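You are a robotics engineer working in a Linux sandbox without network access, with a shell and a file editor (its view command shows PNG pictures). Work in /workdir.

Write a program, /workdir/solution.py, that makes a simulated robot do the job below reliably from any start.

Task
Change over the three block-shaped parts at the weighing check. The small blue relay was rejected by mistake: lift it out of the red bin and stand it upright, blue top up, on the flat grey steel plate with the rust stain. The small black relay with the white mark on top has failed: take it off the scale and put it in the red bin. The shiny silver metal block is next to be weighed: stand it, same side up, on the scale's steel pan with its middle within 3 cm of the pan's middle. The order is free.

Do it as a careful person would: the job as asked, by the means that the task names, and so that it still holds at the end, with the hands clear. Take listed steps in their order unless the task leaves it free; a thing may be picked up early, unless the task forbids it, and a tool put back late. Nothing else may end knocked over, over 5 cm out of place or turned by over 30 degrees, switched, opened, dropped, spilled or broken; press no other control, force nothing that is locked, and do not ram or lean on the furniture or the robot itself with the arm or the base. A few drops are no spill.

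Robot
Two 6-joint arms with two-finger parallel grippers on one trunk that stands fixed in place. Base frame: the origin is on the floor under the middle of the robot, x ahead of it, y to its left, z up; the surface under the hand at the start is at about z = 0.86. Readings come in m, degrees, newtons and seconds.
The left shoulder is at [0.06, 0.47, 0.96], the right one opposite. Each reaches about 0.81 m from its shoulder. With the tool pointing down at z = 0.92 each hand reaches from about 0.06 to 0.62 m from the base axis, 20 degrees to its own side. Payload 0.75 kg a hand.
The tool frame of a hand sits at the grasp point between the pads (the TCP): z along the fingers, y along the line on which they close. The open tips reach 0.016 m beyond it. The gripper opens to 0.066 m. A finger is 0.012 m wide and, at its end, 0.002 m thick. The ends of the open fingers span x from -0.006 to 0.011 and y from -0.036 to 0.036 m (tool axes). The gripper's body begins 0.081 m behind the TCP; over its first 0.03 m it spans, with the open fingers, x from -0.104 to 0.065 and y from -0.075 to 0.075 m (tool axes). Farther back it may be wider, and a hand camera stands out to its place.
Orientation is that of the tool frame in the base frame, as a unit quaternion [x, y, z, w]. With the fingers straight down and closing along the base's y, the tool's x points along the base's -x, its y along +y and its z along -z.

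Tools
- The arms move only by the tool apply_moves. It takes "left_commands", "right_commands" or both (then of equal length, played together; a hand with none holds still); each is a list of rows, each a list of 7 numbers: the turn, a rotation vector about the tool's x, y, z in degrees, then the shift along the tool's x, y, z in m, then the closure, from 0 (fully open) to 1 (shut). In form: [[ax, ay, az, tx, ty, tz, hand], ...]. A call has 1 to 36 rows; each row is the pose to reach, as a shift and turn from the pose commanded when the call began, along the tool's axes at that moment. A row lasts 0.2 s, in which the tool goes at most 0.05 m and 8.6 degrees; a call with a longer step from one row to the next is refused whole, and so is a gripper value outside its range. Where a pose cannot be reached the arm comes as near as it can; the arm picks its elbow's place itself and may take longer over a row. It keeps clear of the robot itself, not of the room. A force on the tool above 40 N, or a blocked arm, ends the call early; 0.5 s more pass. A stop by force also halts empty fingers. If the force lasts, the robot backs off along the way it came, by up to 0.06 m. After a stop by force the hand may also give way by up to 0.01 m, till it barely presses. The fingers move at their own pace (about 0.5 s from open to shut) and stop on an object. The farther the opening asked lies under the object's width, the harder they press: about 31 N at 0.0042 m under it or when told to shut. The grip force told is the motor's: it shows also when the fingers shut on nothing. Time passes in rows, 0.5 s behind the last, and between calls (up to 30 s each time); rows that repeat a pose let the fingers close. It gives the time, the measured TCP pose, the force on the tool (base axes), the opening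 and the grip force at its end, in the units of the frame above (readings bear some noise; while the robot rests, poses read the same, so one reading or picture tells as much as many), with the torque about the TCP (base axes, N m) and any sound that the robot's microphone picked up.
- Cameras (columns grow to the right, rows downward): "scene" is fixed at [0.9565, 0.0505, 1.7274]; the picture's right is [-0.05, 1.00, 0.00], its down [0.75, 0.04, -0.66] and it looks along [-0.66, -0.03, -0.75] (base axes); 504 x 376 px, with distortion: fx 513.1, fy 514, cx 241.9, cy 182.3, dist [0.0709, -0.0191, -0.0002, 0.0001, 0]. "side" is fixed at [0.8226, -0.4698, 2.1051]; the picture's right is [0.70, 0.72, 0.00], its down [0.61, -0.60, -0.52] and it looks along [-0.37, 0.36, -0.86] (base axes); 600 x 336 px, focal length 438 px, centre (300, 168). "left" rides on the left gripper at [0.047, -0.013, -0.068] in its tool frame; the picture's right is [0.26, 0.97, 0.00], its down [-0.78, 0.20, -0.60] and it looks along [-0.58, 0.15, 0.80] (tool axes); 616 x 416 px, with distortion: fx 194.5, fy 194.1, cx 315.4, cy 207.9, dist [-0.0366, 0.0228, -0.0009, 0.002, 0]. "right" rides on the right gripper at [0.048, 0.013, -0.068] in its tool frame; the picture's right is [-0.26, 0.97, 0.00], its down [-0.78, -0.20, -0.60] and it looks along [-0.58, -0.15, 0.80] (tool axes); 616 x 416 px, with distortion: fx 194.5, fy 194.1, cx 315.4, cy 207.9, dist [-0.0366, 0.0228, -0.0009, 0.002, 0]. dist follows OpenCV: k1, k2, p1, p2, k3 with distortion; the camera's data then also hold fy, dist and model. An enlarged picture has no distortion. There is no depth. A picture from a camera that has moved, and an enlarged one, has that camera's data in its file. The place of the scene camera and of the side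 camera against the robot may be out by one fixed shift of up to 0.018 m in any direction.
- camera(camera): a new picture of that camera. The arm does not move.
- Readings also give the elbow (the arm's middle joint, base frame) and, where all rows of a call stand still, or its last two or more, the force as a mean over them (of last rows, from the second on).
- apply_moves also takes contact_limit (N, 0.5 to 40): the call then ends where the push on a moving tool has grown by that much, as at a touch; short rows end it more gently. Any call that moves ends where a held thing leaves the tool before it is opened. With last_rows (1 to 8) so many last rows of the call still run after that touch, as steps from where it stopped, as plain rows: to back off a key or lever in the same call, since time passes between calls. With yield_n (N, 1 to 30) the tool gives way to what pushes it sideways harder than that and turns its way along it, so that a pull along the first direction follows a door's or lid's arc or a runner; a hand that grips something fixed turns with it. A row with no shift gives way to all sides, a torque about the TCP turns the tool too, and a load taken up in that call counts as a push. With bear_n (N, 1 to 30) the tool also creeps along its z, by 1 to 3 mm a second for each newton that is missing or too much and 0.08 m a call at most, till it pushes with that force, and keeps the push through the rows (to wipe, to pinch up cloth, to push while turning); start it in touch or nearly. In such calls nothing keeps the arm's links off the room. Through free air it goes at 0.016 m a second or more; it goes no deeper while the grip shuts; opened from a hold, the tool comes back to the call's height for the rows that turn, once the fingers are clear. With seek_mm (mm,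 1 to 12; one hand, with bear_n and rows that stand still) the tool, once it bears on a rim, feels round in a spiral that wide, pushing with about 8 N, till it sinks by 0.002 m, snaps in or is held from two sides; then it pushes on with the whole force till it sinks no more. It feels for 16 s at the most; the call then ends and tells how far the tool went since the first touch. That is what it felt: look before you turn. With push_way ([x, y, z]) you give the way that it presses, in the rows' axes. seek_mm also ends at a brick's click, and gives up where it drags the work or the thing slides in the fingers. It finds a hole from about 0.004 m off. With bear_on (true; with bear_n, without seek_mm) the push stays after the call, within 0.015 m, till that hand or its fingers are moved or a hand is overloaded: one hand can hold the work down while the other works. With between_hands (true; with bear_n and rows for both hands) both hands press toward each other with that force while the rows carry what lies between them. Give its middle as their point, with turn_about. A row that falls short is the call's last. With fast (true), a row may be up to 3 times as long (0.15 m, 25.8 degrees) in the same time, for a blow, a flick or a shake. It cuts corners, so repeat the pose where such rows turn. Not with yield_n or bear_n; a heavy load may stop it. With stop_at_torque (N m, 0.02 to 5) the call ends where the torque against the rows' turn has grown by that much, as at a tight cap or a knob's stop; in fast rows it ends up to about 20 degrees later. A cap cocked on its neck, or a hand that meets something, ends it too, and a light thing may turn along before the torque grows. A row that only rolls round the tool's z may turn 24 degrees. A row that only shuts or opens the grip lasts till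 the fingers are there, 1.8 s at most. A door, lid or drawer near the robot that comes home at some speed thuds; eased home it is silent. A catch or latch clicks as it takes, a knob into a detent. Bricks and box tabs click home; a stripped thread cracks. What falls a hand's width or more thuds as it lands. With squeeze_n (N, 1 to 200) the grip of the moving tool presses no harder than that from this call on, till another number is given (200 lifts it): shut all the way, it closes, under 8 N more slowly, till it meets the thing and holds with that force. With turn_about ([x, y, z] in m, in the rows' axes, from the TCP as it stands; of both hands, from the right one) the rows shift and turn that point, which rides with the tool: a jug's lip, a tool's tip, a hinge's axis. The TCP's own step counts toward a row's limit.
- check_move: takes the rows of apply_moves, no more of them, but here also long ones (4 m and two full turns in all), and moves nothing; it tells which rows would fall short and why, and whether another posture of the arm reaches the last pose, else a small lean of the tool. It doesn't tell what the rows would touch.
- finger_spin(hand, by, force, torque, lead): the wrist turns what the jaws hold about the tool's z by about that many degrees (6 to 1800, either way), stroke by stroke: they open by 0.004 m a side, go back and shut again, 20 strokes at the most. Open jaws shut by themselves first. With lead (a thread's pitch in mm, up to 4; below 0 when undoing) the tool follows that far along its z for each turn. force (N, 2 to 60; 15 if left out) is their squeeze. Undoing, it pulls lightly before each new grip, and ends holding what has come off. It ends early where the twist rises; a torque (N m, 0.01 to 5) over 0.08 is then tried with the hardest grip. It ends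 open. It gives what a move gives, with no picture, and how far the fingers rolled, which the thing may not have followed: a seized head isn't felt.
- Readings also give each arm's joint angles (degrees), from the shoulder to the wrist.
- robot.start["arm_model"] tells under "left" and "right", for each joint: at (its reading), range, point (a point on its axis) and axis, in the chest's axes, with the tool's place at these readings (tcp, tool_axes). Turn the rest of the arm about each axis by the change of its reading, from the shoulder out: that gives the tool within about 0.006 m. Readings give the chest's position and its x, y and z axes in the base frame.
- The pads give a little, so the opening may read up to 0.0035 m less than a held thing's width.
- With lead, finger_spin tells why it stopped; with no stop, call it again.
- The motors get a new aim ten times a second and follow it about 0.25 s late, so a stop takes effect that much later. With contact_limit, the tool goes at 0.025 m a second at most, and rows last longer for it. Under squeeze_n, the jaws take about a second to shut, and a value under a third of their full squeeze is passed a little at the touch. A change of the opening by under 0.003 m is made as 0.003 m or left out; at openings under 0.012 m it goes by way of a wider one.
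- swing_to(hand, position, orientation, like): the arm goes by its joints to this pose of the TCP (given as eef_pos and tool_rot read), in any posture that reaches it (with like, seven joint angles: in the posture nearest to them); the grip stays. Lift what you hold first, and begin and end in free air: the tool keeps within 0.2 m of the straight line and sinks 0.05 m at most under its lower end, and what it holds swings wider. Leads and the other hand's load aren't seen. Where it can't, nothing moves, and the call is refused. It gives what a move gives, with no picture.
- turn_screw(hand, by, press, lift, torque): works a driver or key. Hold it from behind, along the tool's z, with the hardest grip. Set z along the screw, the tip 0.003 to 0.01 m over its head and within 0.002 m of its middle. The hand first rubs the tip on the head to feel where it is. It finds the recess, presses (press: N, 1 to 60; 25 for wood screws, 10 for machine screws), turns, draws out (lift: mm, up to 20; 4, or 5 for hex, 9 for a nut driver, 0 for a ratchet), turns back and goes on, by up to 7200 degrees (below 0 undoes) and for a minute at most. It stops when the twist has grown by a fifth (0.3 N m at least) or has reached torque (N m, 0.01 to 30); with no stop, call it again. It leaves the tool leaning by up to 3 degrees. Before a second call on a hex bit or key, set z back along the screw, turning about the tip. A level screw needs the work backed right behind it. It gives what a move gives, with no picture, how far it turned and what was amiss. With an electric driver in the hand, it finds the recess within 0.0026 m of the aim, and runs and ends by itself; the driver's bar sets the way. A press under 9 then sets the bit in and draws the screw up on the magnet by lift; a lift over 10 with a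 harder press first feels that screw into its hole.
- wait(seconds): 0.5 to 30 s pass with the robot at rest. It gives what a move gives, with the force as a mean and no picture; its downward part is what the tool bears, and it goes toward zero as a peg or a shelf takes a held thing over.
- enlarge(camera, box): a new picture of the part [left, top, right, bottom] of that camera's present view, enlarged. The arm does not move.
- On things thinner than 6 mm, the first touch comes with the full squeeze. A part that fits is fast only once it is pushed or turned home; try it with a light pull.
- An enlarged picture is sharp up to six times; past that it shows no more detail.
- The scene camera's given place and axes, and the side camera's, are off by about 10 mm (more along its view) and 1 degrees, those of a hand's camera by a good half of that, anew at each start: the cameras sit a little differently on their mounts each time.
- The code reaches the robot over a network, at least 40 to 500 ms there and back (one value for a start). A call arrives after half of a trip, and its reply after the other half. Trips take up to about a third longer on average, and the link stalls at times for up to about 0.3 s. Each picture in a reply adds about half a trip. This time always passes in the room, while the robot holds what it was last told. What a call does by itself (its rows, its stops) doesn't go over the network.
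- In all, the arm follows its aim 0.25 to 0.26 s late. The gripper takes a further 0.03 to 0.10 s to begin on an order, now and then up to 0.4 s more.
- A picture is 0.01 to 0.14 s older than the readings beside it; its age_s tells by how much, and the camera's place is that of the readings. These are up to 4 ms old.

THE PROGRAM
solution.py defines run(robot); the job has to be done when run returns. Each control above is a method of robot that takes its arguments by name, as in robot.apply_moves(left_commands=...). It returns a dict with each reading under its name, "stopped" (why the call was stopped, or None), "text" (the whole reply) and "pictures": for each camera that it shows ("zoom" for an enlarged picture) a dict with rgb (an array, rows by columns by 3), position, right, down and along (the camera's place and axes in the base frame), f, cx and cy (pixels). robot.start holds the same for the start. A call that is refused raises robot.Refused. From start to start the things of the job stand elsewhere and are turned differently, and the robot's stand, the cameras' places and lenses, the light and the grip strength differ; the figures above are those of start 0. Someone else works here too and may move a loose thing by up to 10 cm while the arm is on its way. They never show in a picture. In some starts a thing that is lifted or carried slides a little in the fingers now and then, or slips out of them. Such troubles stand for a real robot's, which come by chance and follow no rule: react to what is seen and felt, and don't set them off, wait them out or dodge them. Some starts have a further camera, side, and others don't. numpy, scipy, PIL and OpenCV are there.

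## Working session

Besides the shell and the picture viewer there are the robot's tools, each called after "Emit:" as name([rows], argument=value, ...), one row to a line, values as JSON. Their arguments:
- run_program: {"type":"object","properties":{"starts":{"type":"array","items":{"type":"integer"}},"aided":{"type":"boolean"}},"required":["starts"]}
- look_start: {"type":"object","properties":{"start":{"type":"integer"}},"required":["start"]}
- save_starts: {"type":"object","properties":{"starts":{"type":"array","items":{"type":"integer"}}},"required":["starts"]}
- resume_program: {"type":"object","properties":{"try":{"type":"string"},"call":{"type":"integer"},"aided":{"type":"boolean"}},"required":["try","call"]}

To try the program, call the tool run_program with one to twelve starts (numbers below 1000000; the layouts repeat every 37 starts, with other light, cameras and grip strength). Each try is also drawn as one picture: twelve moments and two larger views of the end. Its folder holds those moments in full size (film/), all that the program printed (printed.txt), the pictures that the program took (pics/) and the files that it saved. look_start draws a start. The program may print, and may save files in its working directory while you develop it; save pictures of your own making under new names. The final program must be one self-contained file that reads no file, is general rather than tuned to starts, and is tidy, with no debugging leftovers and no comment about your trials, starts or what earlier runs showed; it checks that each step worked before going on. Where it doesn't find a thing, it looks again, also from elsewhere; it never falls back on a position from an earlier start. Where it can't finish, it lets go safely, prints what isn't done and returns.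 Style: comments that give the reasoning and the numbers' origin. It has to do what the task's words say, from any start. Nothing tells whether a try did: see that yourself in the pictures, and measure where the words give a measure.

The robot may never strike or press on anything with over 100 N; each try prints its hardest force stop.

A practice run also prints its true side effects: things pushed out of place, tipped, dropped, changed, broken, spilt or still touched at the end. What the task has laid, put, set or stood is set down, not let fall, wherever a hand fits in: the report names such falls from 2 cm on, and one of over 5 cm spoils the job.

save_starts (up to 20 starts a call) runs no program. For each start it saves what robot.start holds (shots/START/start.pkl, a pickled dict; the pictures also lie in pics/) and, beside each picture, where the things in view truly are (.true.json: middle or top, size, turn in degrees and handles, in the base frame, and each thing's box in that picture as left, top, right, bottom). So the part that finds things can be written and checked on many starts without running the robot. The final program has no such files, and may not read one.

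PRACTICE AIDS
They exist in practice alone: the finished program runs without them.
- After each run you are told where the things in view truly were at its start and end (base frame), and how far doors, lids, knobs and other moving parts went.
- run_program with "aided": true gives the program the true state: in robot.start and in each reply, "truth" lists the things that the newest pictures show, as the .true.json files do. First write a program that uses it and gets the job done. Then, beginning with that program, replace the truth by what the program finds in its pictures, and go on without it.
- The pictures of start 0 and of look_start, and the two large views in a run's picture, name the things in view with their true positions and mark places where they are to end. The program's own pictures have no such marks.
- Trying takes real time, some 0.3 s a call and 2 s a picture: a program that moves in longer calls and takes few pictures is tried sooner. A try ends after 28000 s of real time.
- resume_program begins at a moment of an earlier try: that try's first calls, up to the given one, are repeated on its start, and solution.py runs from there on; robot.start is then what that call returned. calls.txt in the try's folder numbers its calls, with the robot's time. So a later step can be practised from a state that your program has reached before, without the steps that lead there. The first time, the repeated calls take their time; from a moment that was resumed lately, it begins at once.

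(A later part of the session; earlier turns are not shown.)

```bash
cd /workdir && cat src/c_world.py
```

```text
# ------------------------------------------------------------------------------------ things

BIN_FLOOR, PLATE_TOP, PAN_TOP = BENCH + BIN_WALL, BENCH + PLATE_SIZE[2], BENCH + PAN_SIZE[2]
WHOLE_BENCH = ((0.43, 0.0), 0.58)         # middle and radius of a search
LEVELS = (BENCH, BIN_FLOOR, PLATE_TOP, BENCH + PANEL_SIZE[2], PAN_TOP)


def patch(x0, x1, y0, y1, z):
    """Sample points spread over a level rectangle."""
    return np.array([(x, y, z) for x in np.linspace(x0, x1, 4) for y in np.linspace(y0, y1, 4)])


def solid(x0, x1, y0, y1, z0, z1):
    """A box for clearance tests: middle and half sizes."""
    low, high = np.array([x0, y0, z0]), np.array([x1, y1, z1])
    return (low + high) / 2, (high - low) / 2


class Fingertips:
    """The last 36 mm of both fingers; their outline tells where the hand camera is mounted."""

    def __init__(self, opening):
        self.solids = [prism(rings[0], rings[1]) for rings in finger_rings(opening)]

    def outline(self, eye):
        return [("shade", *silhouette(faces, edges[:4] + edges[8:], eye, 0.002, 0.001))
                for faces, edges in self.solids]


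class Shape:
    """A thing in one attitude, with its origin in the middle of its underside.

    patches lists colours and where they must show; period is the range of turns to tell apart;
    cell is the step of a search for it; enough is the score that counts as seen.  The bin's and
    the scale's fronts are on the worker's side, so half a turn covers them.
    """
    channel = "any"
    upright = True
    righting = np.zeros(3)                  # the turn that stands a lying part up again

    def __init__(self, size, period, cell, enough, patches):
        self.size, self.period, self.cell, self.enough = np.array(size), period, cell, enough
        self.patches = patches
        length, width, height = size
        self.top = centred_ring(length, width, height)
        self.faces, self.edges = prism(centred_ring(length, width, 0), self.top)
        self.solids = [solid(-length / 2, length / 2, -width / 2, width / 2, 0, height)]
        self.decks = self.solids                                   # what a part can stand on

    def outline(self, eye):
        """Runs of edge points seen from the eye: the image they show in, points, ways inward."""
        return [(self.channel, *rim(self.top, eye, self.size[0] / 15, 0.012))]


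class Bin(Shape):
    channel = "red"

    def __init__(self):
        x, y, z = BIN_SIZE[0] / 2, BIN_SIZE[1] / 2, BIN_SIZE[2]
        super().__init__(BIN_SIZE, np.pi, 0.005, 0.45,
                         [("red", patch(-0.3 * x, 0.9 * x, -0.85 * y, 0.85 * y, z))])
        self.faces, self.edges = bin_shape()
        wall = BIN_WALL
        self.solids = [solid(-x, x, -y, -y + wall, 0, z), solid(-x, x, y - wall, y, 0, z),
                       solid(x - 3 * wall, x, -y, y, 0, z),      # with its stacking ledge
                       solid(-x, -x + 2 * wall, -y, y, 0, BIN_FRONT),
                       solid(-x, -x + wall, -y, -y + BIN_FLANGE, 0, z),
                       solid(-x, -x + wall, y - BIN_FLANGE, y, 0, z)]
        self.decks = [solid(-x, x, -y, y, 0, wall)]

    def outline(self, eye):
        return [(self.channel, *silhouette(self.faces, self.edges, eye, 0.01, 0.01))]


class Scale(Shape):
    """The scale, with its origin under the middle of the pan."""

    def __init__(self):
        x, y, z = PAN_SIZE[0] / 2, PAN_SIZE[1] / 2, PAN_SIZE[2]
        depth, width, height = PANEL_SIZE
        super().__init__(PAN_SIZE, np.pi, 0.005, 0.35,
                         [("metal", patch(-0.8 * x, 0.8 * x, -0.8 * y, 0.8 * y, z)),
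                          ("slate", patch(-x - 0.06, -x - 0.025, -0.9 * y, -0.25 * y, height))])
        self.solids.append(solid(-x - depth, x + 0.005, -width / 2, width / 2, 0, height))


class Plate(Shape):
    def __init__(self):
        z = PLATE_SIZE[2]
        super().__init__(PLATE_SIZE, np.pi, 0.003, 0.35,
                         [("rust", patch(-0.012, 0.012, -0.01, 0.01, z)),
                          ("metal", np.vstack([patch(0.04, 0.055, -0.032, 0.032, z),
                                               patch(-0.055, -0.04, -0.032, 0.032, z)]))])


class Relay(Shape):
    """A coloured cover on a black skirt a third of the height; when lying, its top faces +x."""
    channel = "shade"

    def __init__(self, colour, upright):
        side, _, height = RELAY_SIZE
        if upright:
            super().__init__(RELAY_SIZE, np.pi / 2, 0.0015, 0.52,
                             [(colour, patch(-0.011, 0.011, -0.011, 0.011, height))])
        else:
            super().__init__((height, side, side), 2 * np.pi, 0.0015, 0.52,
                             [(colour, patch(-0.002, 0.02, -0.011, 0.011, side)),
                              ("black", patch(-0.02, -0.013, -0.011, 0.011, side))])
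            self.righting = np.array([0, -np.pi / 2, 0])
        self.upright = upright

    def outline(self, eye):
        return [(self.channel, *silhouette(self.faces, self.edges, eye, 0.003, 0.003))]


class Block(Shape):
    """A shiny box with rounded edges.  Its sides mirror the bench and hardly show, but its top
    mirrors the ceiling and is bright as far round each edge as the mirrored ray rises by 40 degrees."""
    channel = "light"

    def __init__(self, size):
        x, y, z = size[0] / 2 - BLOCK_ROUNDING, size[1] / 2 - BLOCK_ROUNDING, size[2]
        super().__init__(size, np.pi, 0.0015, 0.42,
                         [("metal", patch(-0.65 * x, 0.65 * x, -0.65 * y, 0.65 * y, z))])
        self.upright = size == BLOCK_SIZE
        if not self.upright:
            self.righting = np.array([0, -np.pi / 2, 0])
        self.crown = ring(-x, x, -y, y, z - BLOCK_ROUNDING)
        self.core = prism(ring(-x, x, -y, y, BLOCK_ROUNDING), self.crown)

    def outline(self, eye):
        points, ways = along_edges(ring_edges(self.crown), 0.003, 0.001)
        toward = unit(eye - points - ways * ((eye - points) * ways).sum(axis=1, keepdims=True))
        outward = np.cross(ways, UP)
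        normals = unit(toward + unit(outward + 0.9 * UP))
        border, inward = silhouette(*self.core, eye, 0.003, 0.001)
        return [("light", points + BLOCK_ROUNDING * normals, np.cross(toward, ways)),
                ("any", border - BLOCK_ROUNDING * inward, inward)]


class Thing:
    """Something on the bench.  Its x, y and turn are in the filter; base is its underside's z."""

    def __init__(self, name, *shapes):
        self.name, self.shapes, self.shape = name, shapes, shapes[0]
        self.base, self.known = BENCH, False


def top_face_candidates(view, camera, shape, base, middle, radius, cover, allowed):
    """The likeliest places (x, y, turn) for a shape within a square about the middle.

    The picture is laid flat on the plane of the shape's top.  There the top is a rectangle of
    known size, and each place and turn is scored by the edges and colours that it would cover.
    """
    cell = shape.cell
    inner = int(radius / cell) + 1
    border = int(0.85 * max(shape.size[:2]) / cell) + 2
    steps = np.arange(-inner - border, inner + border + 1) * cell
    grid = np.stack(np.meshgrid(middle[0] + steps, middle[1] + steps, [base + shape.size[2]]), -1)[:, :, 0]
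    pixels, usable = view.pixels(into(camera, grid))
    usable &= sample(view.masked, pixels) == 0
    coarse = grid[::4, ::4]
    clear = first_hit(cover, np.zeros(3), into(camera, coarse.reshape(-1, 3))) > 0.97
    clear = clear.reshape(coarse.shape[:2]).repeat(4, 0).repeat(4, 1)
    usable &= clear[:len(steps), :len(steps)]
    core = np.s_[border:-border, border:-border]
    wanted = usable[core] & allowed(grid[core])
    if not wanted.any():
        return []
    # Only the rectangle that holds wanted places is worked through.
    left, up, columns, rows = cv2.boundingRect(wanted.astype(np.uint8))
    crop = np.s_[up:up + rows + 2 * border, left:left + columns + 2 * border]
    grid, pixels, usable = grid[crop], pixels[crop], usable[crop]
    wanted = wanted[up:up + rows, left:left + columns]
    flat = sample(view.channels[shape.channel], pixels).reshape(*usable.shape, -1)
    dy, dx = np.gradient(flat, axis=(0, 1))
    xx, xy, yy = (4 * (a * b).mean(axis=2) for a, b in ((dx, dx), (dx, dy), (dy, dy)))
    # What cannot be seen counts a little, so that a partly hidden thing is still found.
    colours = [np.where(usable, sample(view.colours[name], pixels), 0.4) for name, _ in shape.patches]

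    def mean_at(image, points, turn):
        cells = np.rint(carry(frame(turn=turn * UP), points) / cell).astype(int) + border
        return sum(image[j:j + rows, i:i + columns] for i, j, _ in cells) / len(cells)

    best, best_turn = np.zeros((rows, columns)), np.zeros((rows, columns))
    turn_step = 3 * cell / max(shape.size[:2])       # moves a corner by about two cells
    for turn in np.linspace(-0.5, 0.5, int(shape.period / turn_step), endpoint=False) * shape.period:
        c, s = np.cos(turn), np.sin(turn)
        first = np.sqrt(np.abs(c * c * xx + 2 * c * s * xy + s * s * yy))
        second = np.sqrt(np.abs(xx + yy - first ** 2))
        facing = [edge_strength(np.maximum(a - 0.7 * b, 0)) for a, b in ((second, first), (first, second))]
        facing = [np.where(usable, cv2.dilate(e.astype(np.float32), np.ones((3, 3))), 0.3) for e in facing]
        sides = [mean_at(facing[k % 2], np.linspace(0.88 * a + 0.12 * b, 0.12 * a + 0.88 * b, 7), turn)
                 for k, (a, b) in enumerate(ring_edges(shape.top))]
        score = np.mean([np.sqrt(side + 0.05) for side in sides], axis=0) ** 2
        for image, (_, points) in zip(colours, shape.patches):
            score = score * mean_at(image, points, turn)
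        best_turn[score > best] = turn
        best = np.maximum(best, score)
    best *= wanted
    found = []
    for _ in range(3):
        j, i = np.unravel_index(best.argmax(), best.shape)
        if best[j, i] > max(0.08, 0.5 * found[0][0] if found else 0):
            found.append((best[j, i], *grid[j + border, i + border, :2], best_turn[j, i]))
        cv2.circle(best, (int(i), int(j)), int(0.4 * min(shape.size[:2]) / cell), 0, -1)
    return [np.array(place) for _, *place in found]


class Sighting:
    """A shape fitted to a view at a place (x, y, turn) on a base, and how well it agrees."""

    def __init__(self, view, camera, shape, base, fit, cover, by_colour):
        self.view, self.shape, self.base, self.fit = view, shape, base, fit
        self.place = place_of(camera @ fit.pose)
        self.colour = 1.0
        for name, points in shape.patches if by_colour else []:
            points = carry(fit.pose, points)
            pixels, usable = view.pixels(points)
            usable &= sample(view.masked, pixels[None])[0] == 0
            usable &= first_hit(cover, np.zeros(3), points) > 0.97
            usable &= -unit(points) @ fit.pose[:3, 2] > 0.4       # a grazing look shows only reflections
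            if usable.mean() > 0.25:
                self.colour = min(self.colour, sample(view.colours[name], pixels[None])[0][usable].mean())
        # Print, glare and shadows may spoil up to 40 % of a patch; half an outline is plenty.
        self.likeness = fit.match * soft(self.colour, 0.15, 0.6)
        self.score = self.likeness * soft(fit.share, 0.1, 0.5) ** 0.5
        self.good = self.score > shape.enough
        # A view speaks for or against the thing by how much of it shows, in full from 60 pixels.
        pixels = shape.size.max() * view.focal[0] / np.linalg.norm(fit.pose[:3, 3])
        self.weight = soft(fit.share, 0.15, 0.6) * min(pixels / 60, 1)
        self.evidence = self.weight * (self.likeness - shape.enough)


class World:
    """A Kalman filter over the robot's errors and the things' places."""

    # How far a loose thing may be from where a search or an earlier look put it: x, y, turn.
    LOOSE = np.array([0.006, 0.006, 8 * DEG])

    def __init__(self, start):
        self.bin, self.scale = Thing("red bin", Bin()), Thing("scale", Scale())
        self.plate = Thing("steel plate", Plate())
        self.blue = Thing("blue relay", Relay("blue", True), Relay("blue", False))
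        self.black = Thing("black relay", Relay("black", True), Relay("black", False))
        a, b, c = BLOCK_SIZE
        self.block = Thing("silver block", Block(BLOCK_SIZE), Block((c, b, a)), Block((c, a, b)))
        self.fixtures = (self.bin, self.scale, self.plate)
        self.parts = (self.blue, self.black, self.block)
        self.things = self.fixtures + self.parts
        self.blue.base, self.black.base = BIN_FLOOR, PAN_TOP       # where the task says they are
        self.links, self.mounts = {}, {}
        # Starting doubts, after the task's figures: tool off by 2 to 6 degrees, mostly in the
        # wrist; hand cameras by 6 mm and 0.6 degrees; fixed ones by 10 + 18 mm and 1 degree.
        doubts = {thing: self.LOOSE for thing in self.things}
        for side in SIDES:
            self.links[side] = Linkage(start["arm_model"][side], np.array(start["chest position"]))
            self.mounts[side] = np.linalg.inv(tool_reading(start, side)) @ View(side, start["pictures"][side]).told
            doubts[side, "joints"] = np.array([1, 1, 1.2, 2.5, 2.5, 2.5]) * DEG
            doubts[side] = [0.006] * 3 + [0.5 * DEG] * 3
        self.fixed_cameras = [name for name in start["pictures"] if name not in SIDES]
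        for name in self.fixed_cameras:
            doubts[name] = [0.015, 0.015, 0.022] + [1.2 * DEG] * 3
        ends = np.cumsum([len(doubt) for doubt in doubts.values()])
        self.slots = {key: np.arange(end - len(doubts[key]), end) for key, end in zip(doubts, ends)}
        self.state = np.zeros(ends[-1])
        self.covariance = np.diag(np.concatenate(list(doubts.values())) ** 2)

    # Poses that follow from the state.

    def true_tool(self, side, reading, state=None):
        state = self.state if state is None else state
        return self.links[side].shifted(reading, state[self.slots[side, "joints"]])

    def reading_for(self, side, tool):
        """What the arm reads when its tool truly has this pose."""
        reading = tool
        for _ in range(3):
            reading = reading @ np.linalg.inv(self.true_tool(side, reading)) @ tool
        return reading

    def camera_pose(self, view, state=None):
        state = self.state if state is None else state
        pose, error = view.told, state[self.slots[view.camera]]
        if view.camera in SIDES:
            mount = self.mounts[view.camera]
            pose = self.true_tool(view.camera, pose @ np.linalg.inv(mount), state) @ mount
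        return pose @ frame(error[:3], error[3:])

    def place(self, thing):
        return self.state[self.slots[thing]]

    def pose(self, thing):
        return standing(self.place(thing), thing.base)

    def within(self, thing, points, margin):
        """Which points lie over the thing, at least the margin inside its border."""
        return (np.abs(into(self.pose(thing), points)[..., :2]) < thing.shape.size[:2] / 2 - margin).all(-1)

    def ground(self, points):
        """The height of the surface under each point."""
        height = np.full(points.shape[:-1], BENCH)
        for thing in self.fixtures:
            for middle, half in thing.shape.decks * thing.known:
                over = (np.abs(into(self.pose(thing), points) - middle)[..., :2] < half[:2]).all(-1)
                height = np.where(over, np.maximum(height, BENCH + middle[2] + half[2]), height)
        return height

    def clearance(self, points, without=None, grace=0.0):
        """How near each set of points (sets by points by 3) comes to the bench and the things.

        Points with a grace are meant to come close to what the part stands on, and count as that
        much higher over bench, plate and scale.
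        """
        raised = points + np.multiply.outer(grace, UP)
        nearest = raised[..., 2].min(axis=-1) - BENCH
        for thing in self.things:
            if thing.known and thing is not without:
                local = into(self.pose(thing), raised if thing in (self.plate, self.scale) else points)
                x, y, z = np.moveaxis(local, -1, 0).astype(np.float32)
                for middle, half in thing.shape.solids:
                    gap = sum(np.maximum(np.abs(along - m) - h, 0) ** 2
                              for along, m, h in zip((x, y, z), middle.tolist(), half.tolist()))
                    nearest = np.minimum(nearest, np.sqrt(gap.min(axis=-1)))
        return nearest

    # The filter.

    def put(self, thing, shape, base, place):
        """Starts a thing afresh at a place, unrelated to all that was known of it."""
        slot = self.slots[thing]
        thing.shape, thing.base, thing.known = shape, base, True
        self.state[slot] = place
        self.covariance[slot, :] = self.covariance[:, slot] = 0
        self.covariance[slot, slot] = (self.LOOSE * 10) ** 2

    def arm_moved(self, side, distance):
        """The offsets change with posture and load: about 0.3 degrees over 0.2 m."""
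        slot = self.slots[side, "joints"]
        self.covariance[slot, slot] += (np.array([0.15, 0.2, 0.2, 0.3, 0.3, 0.3]) * DEG) ** 2 * distance / 0.2

    def _slope(self, relative, state, keys):
        """A pose that depends on the state, and its derivative."""
        pose, slope = relative(state), np.zeros((6, len(state)))
        for index in np.concatenate([self.slots[key] for key in keys]):
            slope[:, index] = offset(pose, relative(state + 1e-6 * (np.arange(len(state)) == index))) / 1e-6
        return pose, slope

    def _camera_keys(self, view):
        return [view.camera] + [(view.camera, "joints")] * (view.camera in SIDES)

    def _update(self, relative, keys, fit):
        """Takes in a fitted pose, relinearising since the first errors are several degrees."""
        state = self.state
        for _ in range(3):
            pose, slope = self._slope(relative, state, keys)
            shared = self.covariance @ slope.T
            gain = shared @ np.linalg.solve(np.eye(6) + fit.information @ slope @ shared, fit.information)
            state = self.state + gain @ (slope @ (state - self.state) - offset(fit.pose, pose))
        self.state = state
        self.covariance = self.covariance - gain @ shared.T
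        self.covariance = (self.covariance + self.covariance.T) / 2

    # Looking.

    def hand_view(self, side, picture, opening):
        """A hand camera's view with the fingers masked out."""
        view = View(side, picture)
        self.mask_out(view, finger_faces(opening))
        return view

    def mask_out(self, view, faces):
        """Masks out faces given in the tool's frame."""
        view.mask_out(carry(self._tool_in_camera(view.camera, self.state), faces))

    def find_in_hand(self, view, shape, grip):
        """The tool's pose in the frame of the part that it holds, or None if that doesn't show.

        Between two flat pads the part can only slide in their plane and turn about their normal.
        """
        tool = self._tool_in_camera(view.camera, self.state)
        freedom = np.array([0.005, 0.001, 0.008, 1.5 * DEG, 8 * DEG, 1.5 * DEG])
        slope = np.array([offset(np.eye(4), grip @ frame(step[:3], step[3:]) @ np.linalg.inv(grip))
                          for step in 1e-4 * np.diag(freedom)]).T / 1e-4
        fit = Fit(view, shape, tool @ np.linalg.inv(grip), slope @ slope.T, [])
        self.dbg=fit
        return np.linalg.inv(fit.pose) @ tool if fit.match > 0.45 else None

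    def _tool_in_camera(self, side, state):
        error = state[self.slots[side]]
        return np.linalg.inv(self.mounts[side] @ frame(error[:3], error[3:]))

    def find_mount(self, side, picture, opening):
        """Fits the fingertips; tells whether they were seen well enough to count."""
        def relative(state):
            return self._tool_in_camera(side, state)

        pose, slope = self._slope(relative, self.state, [side])
        fit = Fit(View(side, picture), Fingertips(opening), pose, slope @ self.covariance @ slope.T, [])
        if fit.match > 0.6:
            self._update(relative, [side], fit)
        return fit.match > 0.6

    def _cover(self, camera, thing):
        """Faces of the bin and the scale that may hide the thing, in the camera's frame."""
        return [into(camera, carry(self.pose(other), face)) for other in (self.bin, self.scale)
                if other.known and other is not thing for face in other.shape.faces]

    def _sight(self, view, thing, shape, base, place, doubt, by_colour=True):
        """Fits a shape near a place.  Without a doubt, the place is the filter's and as sure."""
        def relative(state):
            return np.linalg.inv(self.camera_pose(view, state)) @ standing(state[slot], base)

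        slot, state = self.slots[thing], self.state.copy()
        state[slot] = place
        keys = self._camera_keys(view) + [thing] * (doubt is None)
        pose, slope = self._slope(relative, state, keys)
        spread = slope @ self.covariance @ slope.T + np.diag([0.001] * 3 + [0.2 * DEG] * 3) ** 2
        if doubt is not None:
            # The search has absorbed the camera's error along the bench; tilt and height remain.
            level = np.array([0, 0, 1, 1, 1, 0])
            spread = spread * np.outer(level, level) + np.diag(np.insert(doubt, 2, [0, 0, 0])) ** 2
        camera = self.camera_pose(view)
        cover = self._cover(camera, thing)
        return Sighting(view, camera, shape, base, Fit(view, shape, pose, spread, cover), cover, by_colour)

    def check(self, view, thing):
        """The thing as it shows at its known place."""
        doubt = None if thing in (self.bin, self.scale) else self.LOOSE
        return self._sight(view, thing, thing.shape, thing.base, self.place(thing), doubt, thing in self.parts)

    def search(self, view, thing, middle, radius, fallen):
        """Sightings within the radius; a fallen part may lie on any side and on anything."""
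        camera, sightings = self.camera_pose(view), []
        cover = self._cover(camera, thing)
        options = itertools.product(thing.shapes, LEVELS) if fallen else [(thing.shape, thing.base)]
        for shape, base in options:
            def allowed(points):
                if thing in self.fixtures:
                    return on_bench(points)
                free = on_bench(points) & (np.abs(self.ground(points) - base) < 1e-4)
                for other in self.parts:
                    if other.known and other is not thing:
                        free &= ~self.within(other, points, 0)
                return free

            doubt = np.array([4 * shape.cell, 4 * shape.cell, 8 * DEG])
            for place in top_face_candidates(view, camera, shape, base, middle, radius, cover, allowed):
                sightings.append(self._sight(view, thing, shape, base, place, doubt))
        return [sighting for sighting in sightings if sighting.good]

    def locate(self, thing, views, middle, radius, fallen=False):
        """Finds the thing anew, at the place that the views together speak for most."""
        found = [sighting for view in views for sighting in self.search(view, thing, middle, radius, fallen)]
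        found = sorted(found, key=lambda sighting: -sighting.evidence)[:8]
        trials = [[first] + [self._sight(view, thing, first.shape, first.base, first.place, self.LOOSE)
                             for view in views if view is not first.view] for first in found]
        best = max(trials, key=lambda trial: sum(s.evidence for s in trial), default=[])
        self.dbg=[(round(sum(s.evidence for s in t),2),t[0].place[:2].round(2)) for t in trials]
        thing.known = sum(s.evidence for s in best) > 0
        for sighting in best if thing.known else []:
            if sighting.good:
                self.accept(thing, sighting, afresh=sighting is best[0])
        return thing.known

    def refresh(self, thing, view):
        """Looks for a known thing at its place and round it; tells whether it was seen."""
        sighting, before = self.check(view, thing), self.place(thing).copy()
        expected = sighting
        # Someone may have moved it, by 0.1 m at most.  Large things are often partly hidden by an
        # arm, so for them a poor match means little unless most of the outline is in view.
        if thing in self.parts and sighting.score < 0.65 or sighting.weight > 0.8 and sighting.score < 0.4:
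            for rival in self.search(view, thing, before, 0.11, False):
                if rival.score > max(expected.score, thing.shape.enough) + 0.1 and rival.score > sighting.score:
                    sighting = rival
        if sighting.good:
            change = sighting.place - before
            moved = np.hypot(*change[:2]) > 0.008 or abs(wrap(change[2], thing.shape.period)) > 8 * DEG
            self.accept(thing, sighting, afresh=moved and (thing in self.parts or sighting is not expected))
        return sighting.good

    def accept(self, thing, sighting, afresh):
        def relative(state):
            return np.linalg.inv(self.camera_pose(view, state)) @ standing(state[self.slots[thing]], thing.base)

        view = sighting.view
        if afresh:
            self.put(thing, sighting.shape, sighting.base, sighting.place)
        self._update(relative, self._camera_keys(view) + [thing], sighting.fit)


def standing(place, base):
    return frame((place[0], place[1], base), place[2] * UP)


def place_of(pose):
    return np.array([pose[0, 3], pose[1, 3], np.arctan2(pose[1, 0], pose[0, 0])])


def on_bench(points):
    """The part of the bench that the arms serve: in front of the robot and between its shoulders."""
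    return (points[..., 0] > 0.18) & (points[..., 0] < 0.68) & (np.abs(points[..., 1]) < 0.58)


def tool_reading(reply, side):
    tool = frame(reply[side + "_eef_pos"])
    tool[:3, :3] = Rotation.from_quat(reply[side + "_tool_rot"]).as_matrix()
    return tool
```

```bash
cd /workdir && cat src/d_plan.py src/e_arm.py
```

```text
# ---------------------------------------------------------------------------------- planning

# Shoulder to wrist.  The arm is straight at 0.606; nearer to that, the elbow's friction alone
# reads as the 40 N that stop a move.
REACH = 0.58
TRAVEL = BENCH + 0.18     # at this height the fingertips pass 37 mm over the bin's rim
HEADROOM = 0.022          # for a carried part: it may slide down by 15 mm, and the arm strays by 5
TIGHTEST = 0.004          # no pose is used that comes nearer to anything
FINGERS_DOWN = np.diag([-1.0, 1.0, -1.0])


def tool_poses(attitudes):
    """Tool poses from rows of x, y, z, the lean as a level rotation vector, and the turn."""
    attitudes = np.atleast_2d(attitudes)
    lean = Rotation.from_rotvec(np.c_[attitudes[:, 3:5], np.zeros(len(attitudes))])
    tools = np.tile(np.eye(4), (len(attitudes), 1, 1))
    tools[:, :3, :3] = (lean * Rotation.from_rotvec(attitudes[:, 5:] * UP)).as_matrix() @ FINGERS_DOWN
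    tools[:, :3, 3] = attitudes[:, :3]
    return tools


def attitude(link, tool):
    """The reverse of tool_poses, with the turn counted so that the wrist never rolls over its stop."""
    lean = unit(np.cross(-UP, tool[:3, 2])) * np.arccos(np.clip(-tool[2, 2], -1, 1))
    ahead = -(frame(turn=-lean) @ tool)[:3, 0]
    out = link.wrist(tool) - link.shoulder
    bearing = np.arctan2(out[1], out[0])
    return np.r_[tool[:3, 3], lean[:2], bearing + wrap(np.arctan2(ahead[1], ahead[0]) - bearing)]


def within_reach(link, tool):
    """The pose, leaned about its TCP toward the shoulder as far as the reach demands."""
    axis = unit(np.cross(tool[:3, 3] - link.shoulder, UP))
    for angle in np.arange(0, 50) * DEG:
        leaned = frame(tool[:3, 3], axis * angle) @ frame(-tool[:3, 3]) @ tool
        if link.stretch(leaned) <= REACH:
            break
    return leaned


def step_count(a, b, step):
    """How many steps, of that length or 6 degrees at most, lead from one attitude to another."""
    return int(max(np.linalg.norm(b[:3] - a[:3]) / step, np.linalg.norm(b[3:] - a[3:]) / (6 * DEG))) + 1


def line(link, start, end, step):
    """Poses on the way from one pose to another, without the first."""
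    a, b = attitude(link, start), attitude(link, end)
    return [within_reach(link, tool) for tool in tool_poses(np.linspace(a, b, step_count(a, b, step) + 1)[1:])]


def lifted(tool, height):
    return frame(height * UP) @ tool


def opening_for(width):
    """14 mm a side, twice what the arm strays on its way down, or all that the gripper has."""
    return min(width + 0.028, FULL_OPENING)


def hand_points(opening):
    """Points on the hand's edges, so close that no wall of the bin fits between, and their grace."""
    fingers = [edge for rings in finger_rings(opening) for a, b in zip(rings, rings[1:]) for edge in zip(a, b)]
    body = []
    for half, profile in HAND:
        ends = [np.array([(x, y, z) for x, z in profile]) for y in (-half, half)]
        body += list(zip(*ends)) + [edge for end in ends for edge in zip(end, end[1:])]
    points = np.vstack([along_edges(fingers, 0.02)[0], along_edges(body, 0.009)[0]])
    points = np.unique(points.round(4), axis=0)
    return points, np.where(points[:, 2] > -0.03, 0.016, 0.0)


def grip_width(shape, grip):
    return np.abs(grip[:3, 1]).round() @ shape.size


def grips(shape):
    """Tool poses in a part's frame with the pads flat on two opposite sides, and what each costs."""
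    poses, costs = [], []
    tilts = np.array([-50, -40, -30, -20, -10, -5, 0, 5, 10, 20, 30, 40, 50]) * DEG
    for quarter, tilt in itertools.product(range(4), tilts):
        axes = frame(turn=quarter * np.pi / 2 * UP)[:3, :3] @ FINGERS_DOWN @ frame(turn=(0, tilt, 0))[:3, :3]
        # Just over the middle, so that the part hangs steady, with the tips 7 mm off the ground.
        height = max(shape.size[2] / 2 + 0.004, TIP * np.cos(tilt) + 0.005 * abs(np.sin(tilt)) + 0.007)
        # Where room is short, the pads may sit higher or a sixth of the side off its middle.
        aside = shape.size[quarter % 2] / 6
        for along, up in itertools.product((0, -aside, aside), (0, 0.006) if shape.size[2] > 0.04 else (0,)):
            pose = np.eye(4)
            pose[:3, :3] = axes
            pose[:3, 3] = (height + up) * UP - PAD_X * axes[:, 0] + along * np.cross(axes[:, 1], UP)
            poses.append(pose)
            # The block's long way leaves the open fingers only 6 mm a side.
            costs.append(1.0 * (along != 0) + 0.8 * (up != 0) + 4.0 * (grip_width(shape, pose) > 0.05))
    return np.array(poses), np.array(costs)


class Destination:
    """Where to set a part down: its frame's pose there, and how it will then stand."""

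    def __init__(self, pose, shape, stand, rest):
        self.pose, self.shape, self.stand, self.rest = pose, shape, stand, rest


class Planner:
    """Chooses arm, grip and destination.  Costs are bare numbers: 1 is a slight awkwardness."""

    STOPOVER = 3.0        # what it costs to set a part down on the way and take it up again
    DEAD_END = 100.0      # a stopover with no known way on is still better than nothing

    def __init__(self, world):
        self.world = world

    def cost(self, side, part, tools, opening):
        """How awkward each tool pose is for this arm; inf if out of reach or too tight."""
        link, shape = self.world.links[side], tools.shape[:-2]
        tools = tools.reshape(-1, 4, 4)
        stretch, (bend, roll) = link.stretch(tools), link.angles(tools).T[4:]
        lean = np.arccos(np.clip(-tools[:, 2, 2], -1, 1))
        # The wrist's stops are at 126 degrees of bend and 175 of roll.
        possible = (stretch < REACH - 0.002) & (bend < 118 * DEG) & (np.abs(roll) < 155 * DEG) & (lean < 53 * DEG)
        points, grace = hand_points(opening)
        gap = np.zeros(len(tools))
        for batch in np.array_split(np.flatnonzero(possible), possible.sum() // 500 + 1):
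            gap[batch] = self.world.clearance(carry(tools[batch], points), part, grace)
        cost = (1.5 * soft(stretch, 0.535, REACH) ** 2 + soft(np.abs(roll), 80 * DEG, 155 * DEG) ** 2
                + (lean / (35 * DEG)) ** 2 + 12 * soft(gap, 0.025, TIGHTEST) ** 3)
        return np.where(gap > TIGHTEST, cost, np.inf).reshape(shape)

    def grip_costs(self, side, part, shape, poses, tried):
        """The cost of each of these grips on the part at each of these poses."""
        widths = np.array([grip_width(shape, grip) for grip in tried])
        costs = np.empty((len(poses), len(tried)))
        for width in np.unique(widths):
            tools = poses[:, None] @ tried[None, widths == width]
            costs[:, widths == width] = self.cost(side, part, tools, opening_for(width))
        return costs

    def _free(self, part, spot, base):
        """Whether a part has level ground there and 25 mm of room, however it is turned."""
        radius = np.linalg.norm(part.shape.size[:2]) / 2
        circle = np.array([(np.cos(a), np.sin(a), 0) for a in np.arange(0, 2 * np.pi, np.pi / 8)])
        spot = np.array([spot[0], spot[1], base])
        level = np.abs(self.world.ground(spot + (radius + 0.008) * circle) - base).max() < 1e-4
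        return level and self.world.clearance(spot + radius * circle + 0.002 * UP, part, 0.025) > 0.02

    def _crowding(self, part, spot):
        """The cost of standing near another part, where the hand would be cramped later."""
        return sum(4 * soft(np.linalg.norm(self.world.place(other)[:2] - spot), 0.12, 0.06)
                   for other in self.world.parts if other.known and other is not part)

    def _destinations(self, part, shape, spots, stand_up, step):
        """The part on each free spot (x, y, base, cost) in every turn, as it lies or stood up."""
        after = part.shapes[0] if stand_up else shape
        tipping = frame(after.size[2] / 2 * UP, shape.righting * stand_up) @ frame(-shape.size[2] / 2 * UP)
        stands = [(standing((x, y, turn), base), cost + self._crowding(part, (x, y))) for x, y, base, cost in spots
                  if self._free(part, (x, y), base) for turn in np.arange(0, 2 * np.pi, step)]
        return [Destination(stand @ tipping, after, stand, cost) for stand, cost in stands]

    def goals(self, part, shape):
        """Where the task wants the part; the middle of its place is best."""
        world = self.world
        if part is world.blue:
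            holder, base = world.plate, PLATE_TOP
            spots = [(x, 0, abs(x) / 0.04) for x in (-0.04, -0.02, 0, 0.02, 0.04)]
        elif part is world.black:
            holder, base = world.bin, BIN_FLOOR
            spots = [(x, y, abs(x + 0.03) / 0.1 + abs(y) / 0.04)
                     for x in (-0.07, -0.05, -0.03, 0, 0.03) for y in (-0.02, -0.01, 0, 0.01)]
        else:
            holder, base = world.scale, PAN_TOP
            spots = [(0, 0, 0), (-0.007, -0.007, 1.5)]
        spots = [(*carry(world.pose(holder), np.array([[x, y, 0]]))[0, :2], base, cost) for x, y, cost in spots]
        # The black relay may go into the bin as it lies.
        return self._destinations(part, shape, spots, not shape.upright and part is not world.black, 15 * DEG)

    def stopovers(self, part, shape):
        """Free spots in the reach of both arms, each with the cost of the way on from there."""
        world = self.world
        # The bench surely reaches as far toward the robot as the scale that stands on it.
        front = carry(world.pose(world.scale), np.array([[-PAN_SIZE[0] / 2 - PANEL_SIZE[0], 0, 0]]))[0, 0]
        spots = []
        for x, y in itertools.product(front + np.arange(0.04, 0.15, 0.025), np.arange(-0.12, 0.19, 0.03)):
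            base = float(world.ground(np.array([x, y, 0])))
            if abs(base - BENCH) < 1e-4 or abs(base - PAN_TOP) < 1e-4:
                spots.append((x, y, base, self.STOPOVER + 0.5 * (base > BENCH) + soft(x - front, 0.09, 0.04)))
        found = []
        for stand_up in {False, not shape.upright}:
            stops = self._destinations(part, shape, spots, stand_up, 30 * DEG)
            if stops:
                onward = self._onward(part, stops[0].shape, np.array([stop.stand for stop in stops]))
                for stop, cost in zip(stops, np.minimum(onward, self.DEAD_END)):
                    stop.rest += cost
                found += stops
        return found

    def _best_of(self, side, part, shape, destinations, tried):
        """For each grip, the least cost of getting the part to one of the destinations, and which."""
        if not destinations or not len(tried):
            return np.full(len(tried), np.inf), np.zeros(len(tried), int)
        costs = self.grip_costs(side, part, shape, np.array([d.pose for d in destinations]), tried)
        costs += np.array([d.rest for d in destinations])[:, None]
        return costs.min(axis=0), costs.argmin(axis=0)

    def _onward(self, part, shape, stands):
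        """The cost of taking the part from each of these poses straight to its goal."""
        best, goals = np.full(len(stands), np.inf), self.goals(part, shape)
        tried, own = grips(shape)
        tried, own = tried[own < 1], own[own < 1]
        for side in SIDES:
            rest = own + self._best_of(side, part, shape, goals, tried)[0]
            useful = np.argsort(rest)[:min(np.isfinite(rest).sum(), 16)]
            if len(useful):
                costs = self.grip_costs(side, part, shape, stands, tried[useful]) + rest[useful]
                best = np.minimum(best, costs.min(axis=1))
        return best

    def pick(self, part):
        """The best way to take the part up, as cost, arm and grip; the cost is inf if there is none."""
        shape, (tried, own) = part.shape, grips(part.shape)
        costs = {side: own + self.grip_costs(side, part, shape, self.world.pose(part)[None], tried)[0]
                 for side in SIDES}
        cheapest = min(cost.min() for cost in costs.values())
        best, choice = np.inf, (None, None)
        for destinations in (self.goals, self.stopovers):
            if best < cheapest + self.STOPOVER + 2:
                break
            destinations = destinations(part, shape)
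            for side, cost in costs.items():
                useful = np.argsort(cost)[:min(np.isfinite(cost).sum(), 40)]
                total = cost[useful] + self._best_of(side, part, shape, destinations, tried[useful])[0]
                if len(useful) and total.min() < best:
                    best, choice = total.min(), (side, tried[useful[total.argmin()]])
        return (best, *choice)

    def release(self, side, part, grip, tool):
        """The best destination for a part that the tool holds with this grip, or None."""
        link, best, choice = self.world.links[side], np.inf, None
        for destinations in (self.goals, self.stopovers):
            if best < self.STOPOVER + 2:
                break
            destinations = destinations(part, part.shape)
            for destination in destinations:
                # Turning the wrist makes the way longer.
                destination.rest += abs(link.angles(destination.pose @ grip)[5] - link.angles(tool)[5]) / np.pi
            (cost,), (index,) = self._best_of(side, part, part.shape, destinations, grip[None])
            if cost < best:
                best, choice = cost, destinations[index]
        return choice

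    def low_way(self, side, part, grip, start, end):
        """A way for the held part that hugs the ground, so that a slip does the least harm.

        It begins straight over the start and ends straight over the end, and keeps HEADROOM from
        everything.
        """
        link, hand = self.world.links[side], hand_points(grip_width(part.shape, grip))[0]
        points = np.vstack([hand, into(grip, along_edges(part.shape.edges, 0.009)[0])])
        a, b = attitude(link, start), attitude(link, end)
        stations = np.linspace(a, b, step_count(a, b, 0.015) + 1)

        def pose(station, height):
            return within_reach(link, tool_poses(np.r_[station[:2], height, station[3:]])[0])

        heights = []
        for station in stations:
            height = TRAVEL + 0.06
            while self.world.clearance(carry(pose(station, height - 0.005), points), part) > HEADROOM:
                height -= 0.005
            heights.append(height)
        # Each station is passed at its neighbours' height at least, and short dips are bridged.
        heights = maximum_filter1d(minimum_filter1d(maximum_filter1d(heights, 5), 5), 3)
        heights[[0, -1]] = np.maximum(heights[[0, -1]], (a[2], b[2]))
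        poses = [pose(station, height) for station, height in zip(stations, heights)]
        return poses[:1] + [tool for pair in zip(poses, poses[1:]) for tool in line(link, *pair, 0.022)]


# ------------------------------------------------------------------------------------ moving

class Mishap(Exception):
    """A step did not work out.  The job goes on from whatever the state then is."""


class Arm:
    """One arm, steered by where its tool truly is.

    Each joint lags behind its command: by one amount while it turns forward, and by less while
    it turns back.  In between, friction holds it.  Both amounts are learnt from move to move, and
    every command is aimed beyond its target by the one that applies.
    """

    PLAY = np.array([0.3, 1.8, 1.0, 0.25, 0.55, 0.3]) * DEG      # between the two, as measured
    # More lag than this means that something is in the way, and pushing harder would be wrong.
    LEAST_LAG = np.array([-1.2, -4.5, -3.0, -1.5, -1.5, -1.5]) * DEG
    MOST_LAG = np.array([1.2, 1.5, 2.0, 1.5, 2.0, 1.5]) * DEG

    def __init__(self, robot, world, side):
        self.robot, self.world, self.side, self.link = robot, world, side, world.links[side]
        self.command = self.reading = tool_reading(robot.start, side)
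        self.forward_lag = np.array([0.15, 0.2, 0.2, 0.2, 0.3, 0.15]) * DEG
        self.opening = robot.start[side + "_width"]
        self.closure = float(np.clip(1 - self.opening / FULL_OPENING, 0, 1))
        self.part = self.grip = None        # what it holds, and the tool's pose in that part's frame
        self.mount_known = False

    @property
    def tool(self):
        return self.world.true_tool(self.side, self.reading)

    @property
    def lag(self):
        return wrap(self.link.angles(self.command) - self.link.angles(self.reading))

    def _play(self, aims, **options):
        """Runs through these commanded poses; tells why it was stopped, if it was."""
        steps = [offset(self.command, aim) for aim in aims]
        rows = [[*(step[3:] / DEG).tolist(), *step[:3].tolist(), self.closure] for step in steps]
        reply = self.robot.apply_moves(**{self.side + "_commands": rows}, **options)
        before, self.reading = self.reading, tool_reading(reply, self.side)
        self.opening = reply[self.side + "_width"]
        self.command = self.reading if reply["stopped"] or options else aims[-1]
        way = offset(before, self.reading)
        self.world.arm_moved(self.side, np.linalg.norm(way[:3]) + 0.15 * np.linalg.norm(way[3:]))
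        return reply["stopped"]

    def _steer(self, tools):
        """One call through these true poses; tells why it was stopped, if it was."""
        start = self.link.angles(self.reading)
        angles, lag, heading, aims = start, self.lag, np.zeros(6), [self.command]
        for tool in tools:
            reading = self.world.reading_for(self.side, tool)
            # A turn of under 0.15 degrees is worth no change of direction.
            turn = wrap(self.link.angles(reading) - angles)
            turn *= np.abs(turn) > 0.15 * DEG
            angles, heading = angles + turn, np.where(turn != 0, np.sign(turn), heading)
            lag = np.select([turn > 0, turn < 0], [self.forward_lag, self.forward_lag - self.PLAY], lag)
            aim = self.link.shifted(reading, np.clip(lag, self.LEAST_LAG, self.MOST_LAG))
            # No step may be longer than a row allows: 0.05 m and 8.6 degrees.
            last, step = aims[-1], offset(aims[-1], aim)
            count = int(max(np.linalg.norm(step[:3]) / 0.045, np.linalg.norm(step[3:]) / (8 * DEG))) + 1
            aims += [last @ frame(step[:3] * k / count, step[3:] * k / count) for k in range(1, count + 1)]
        stopped = self._play(aims[1:])
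        if not stopped:
            # A joint that has kept turning shows one of its two lags; any other lies between them.
            moving = heading * wrap(self.link.angles(self.reading) - start) > 0.3 * DEG
            between = np.clip(self.forward_lag, self.lag, self.lag + self.PLAY)
            self.forward_lag = np.where(moving, self.lag + self.PLAY * (heading < 0), between)
        return stopped

    def has_lost_part(self):
        return self.part is not None and self.opening < grip_width(self.part.shape, self.grip) - 0.008

    def _check_load(self):
        if self.has_lost_part():
            raise Mishap(f"the {self.part.name} has slipped out")

    def follow(self, tools, stride):
        """Goes through the poses, taking the lag anew after every stride of them."""
        for first in range(0, len(tools), stride):
            stopped = self._steer(tools[first:first + stride])
            self._check_load()
            if stopped:
                raise Mishap(f"the {self.side} arm was stopped: {stopped}")

    def settle(self, tool, tolerance):
        """Corrects until the TCP, and the hand 0.08 m behind it, are that near the pose.

        Up and down it allows more: the shoulder has the most play.
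        """
        tool = within_reach(self.link, tool)
        for _ in range(6):
            shift, turn = (tool - self.tool)[:3, 3] * (1, 1, 0.7), offset(self.tool, tool)[3:]
            if max(np.linalg.norm(shift), 0.08 * np.linalg.norm(turn)) < tolerance:
                break
            self.follow([tool], 1)

    def go(self, tool, tolerance, step=0.02, stride=10):
        self.follow(line(self.link, self.tool, tool, step), stride)
        self.settle(tool, tolerance)

    def creep(self, tool, tolerance):
        """A careful move among things: 0.05 m a second, corrected every 30 mm."""
        self.go(tool, tolerance, 0.01, 3)

    def rise(self, height):
        """Straight up to a height; nothing on the bench overhangs, so that is always free."""
        if self.tool[2, 3] < height - 0.005:
            self.follow(line(self.link, self.tool, lifted(self.tool, height - self.tool[2, 3]), 0.015), 3)

    def travel(self, tool):
        """Over the top of everything to above the pose."""
        self.rise(TRAVEL)
        above = lifted(tool, max(TRAVEL - tool[2, 3], 0))
        self.go(above, 0.008, 0.02 if self.part else 0.035)

    def set_fingers(self, opening):
        self.closure = float(1 - opening / FULL_OPENING)
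        self._play([self.command] * 2)

    def touch_down(self, tool):
        """Lowers the held part until it bears on something; the pose is where that should happen.

        The force reading is mostly friction, so the robot's own light push does the feeling.  In
        15 rows it creeps farther than friction can hold back: no headway then means contact.
        """
        self.creep(lifted(tool, 0.012), 0.003)
        self.dbg=[]
        for _ in range(4):
            before, down = self.tool[2, 3], -self.reading[2, :3]
            stopped = self._play([self.command] * 15, bear_n=4, push_way=down.tolist())
            self.dbg.append((0,before-self.tool[2,3]))
            gap = self.tool[2, 3] - tool[2, 3]
            if stopped or before - self.tool[2, 3] < 0.001 or gap < -0.012:
                break
        self._check_load()
        if not -0.012 < gap < 0.02:
            raise Mishap(f"the {self.part.name} found no footing at the expected height")

    def look(self):
        """A view from the hand's camera, with fingers and load masked out."""
        if not self.mount_known and not self.part:
            # This part of the picture holds both open fingertips.
            zoom = self.robot.enlarge(camera=self.side, box=[200, 100, 430, 255])["pictures"]["zoom"]
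            self.mount_known = self.world.find_mount(self.side, zoom, self.opening)
        picture = self.robot.camera(camera=self.side)["pictures"][self.side]
        view = self.world.hand_view(self.side, picture, self.opening)
        if self.part:
            grip = self.world.find_in_hand(view, self.part.shape, self.grip)
            self.grip = self.grip if grip is None else grip
            self.world.mask_out(view, into(self.grip, self.part.shape.faces))
        return view
```

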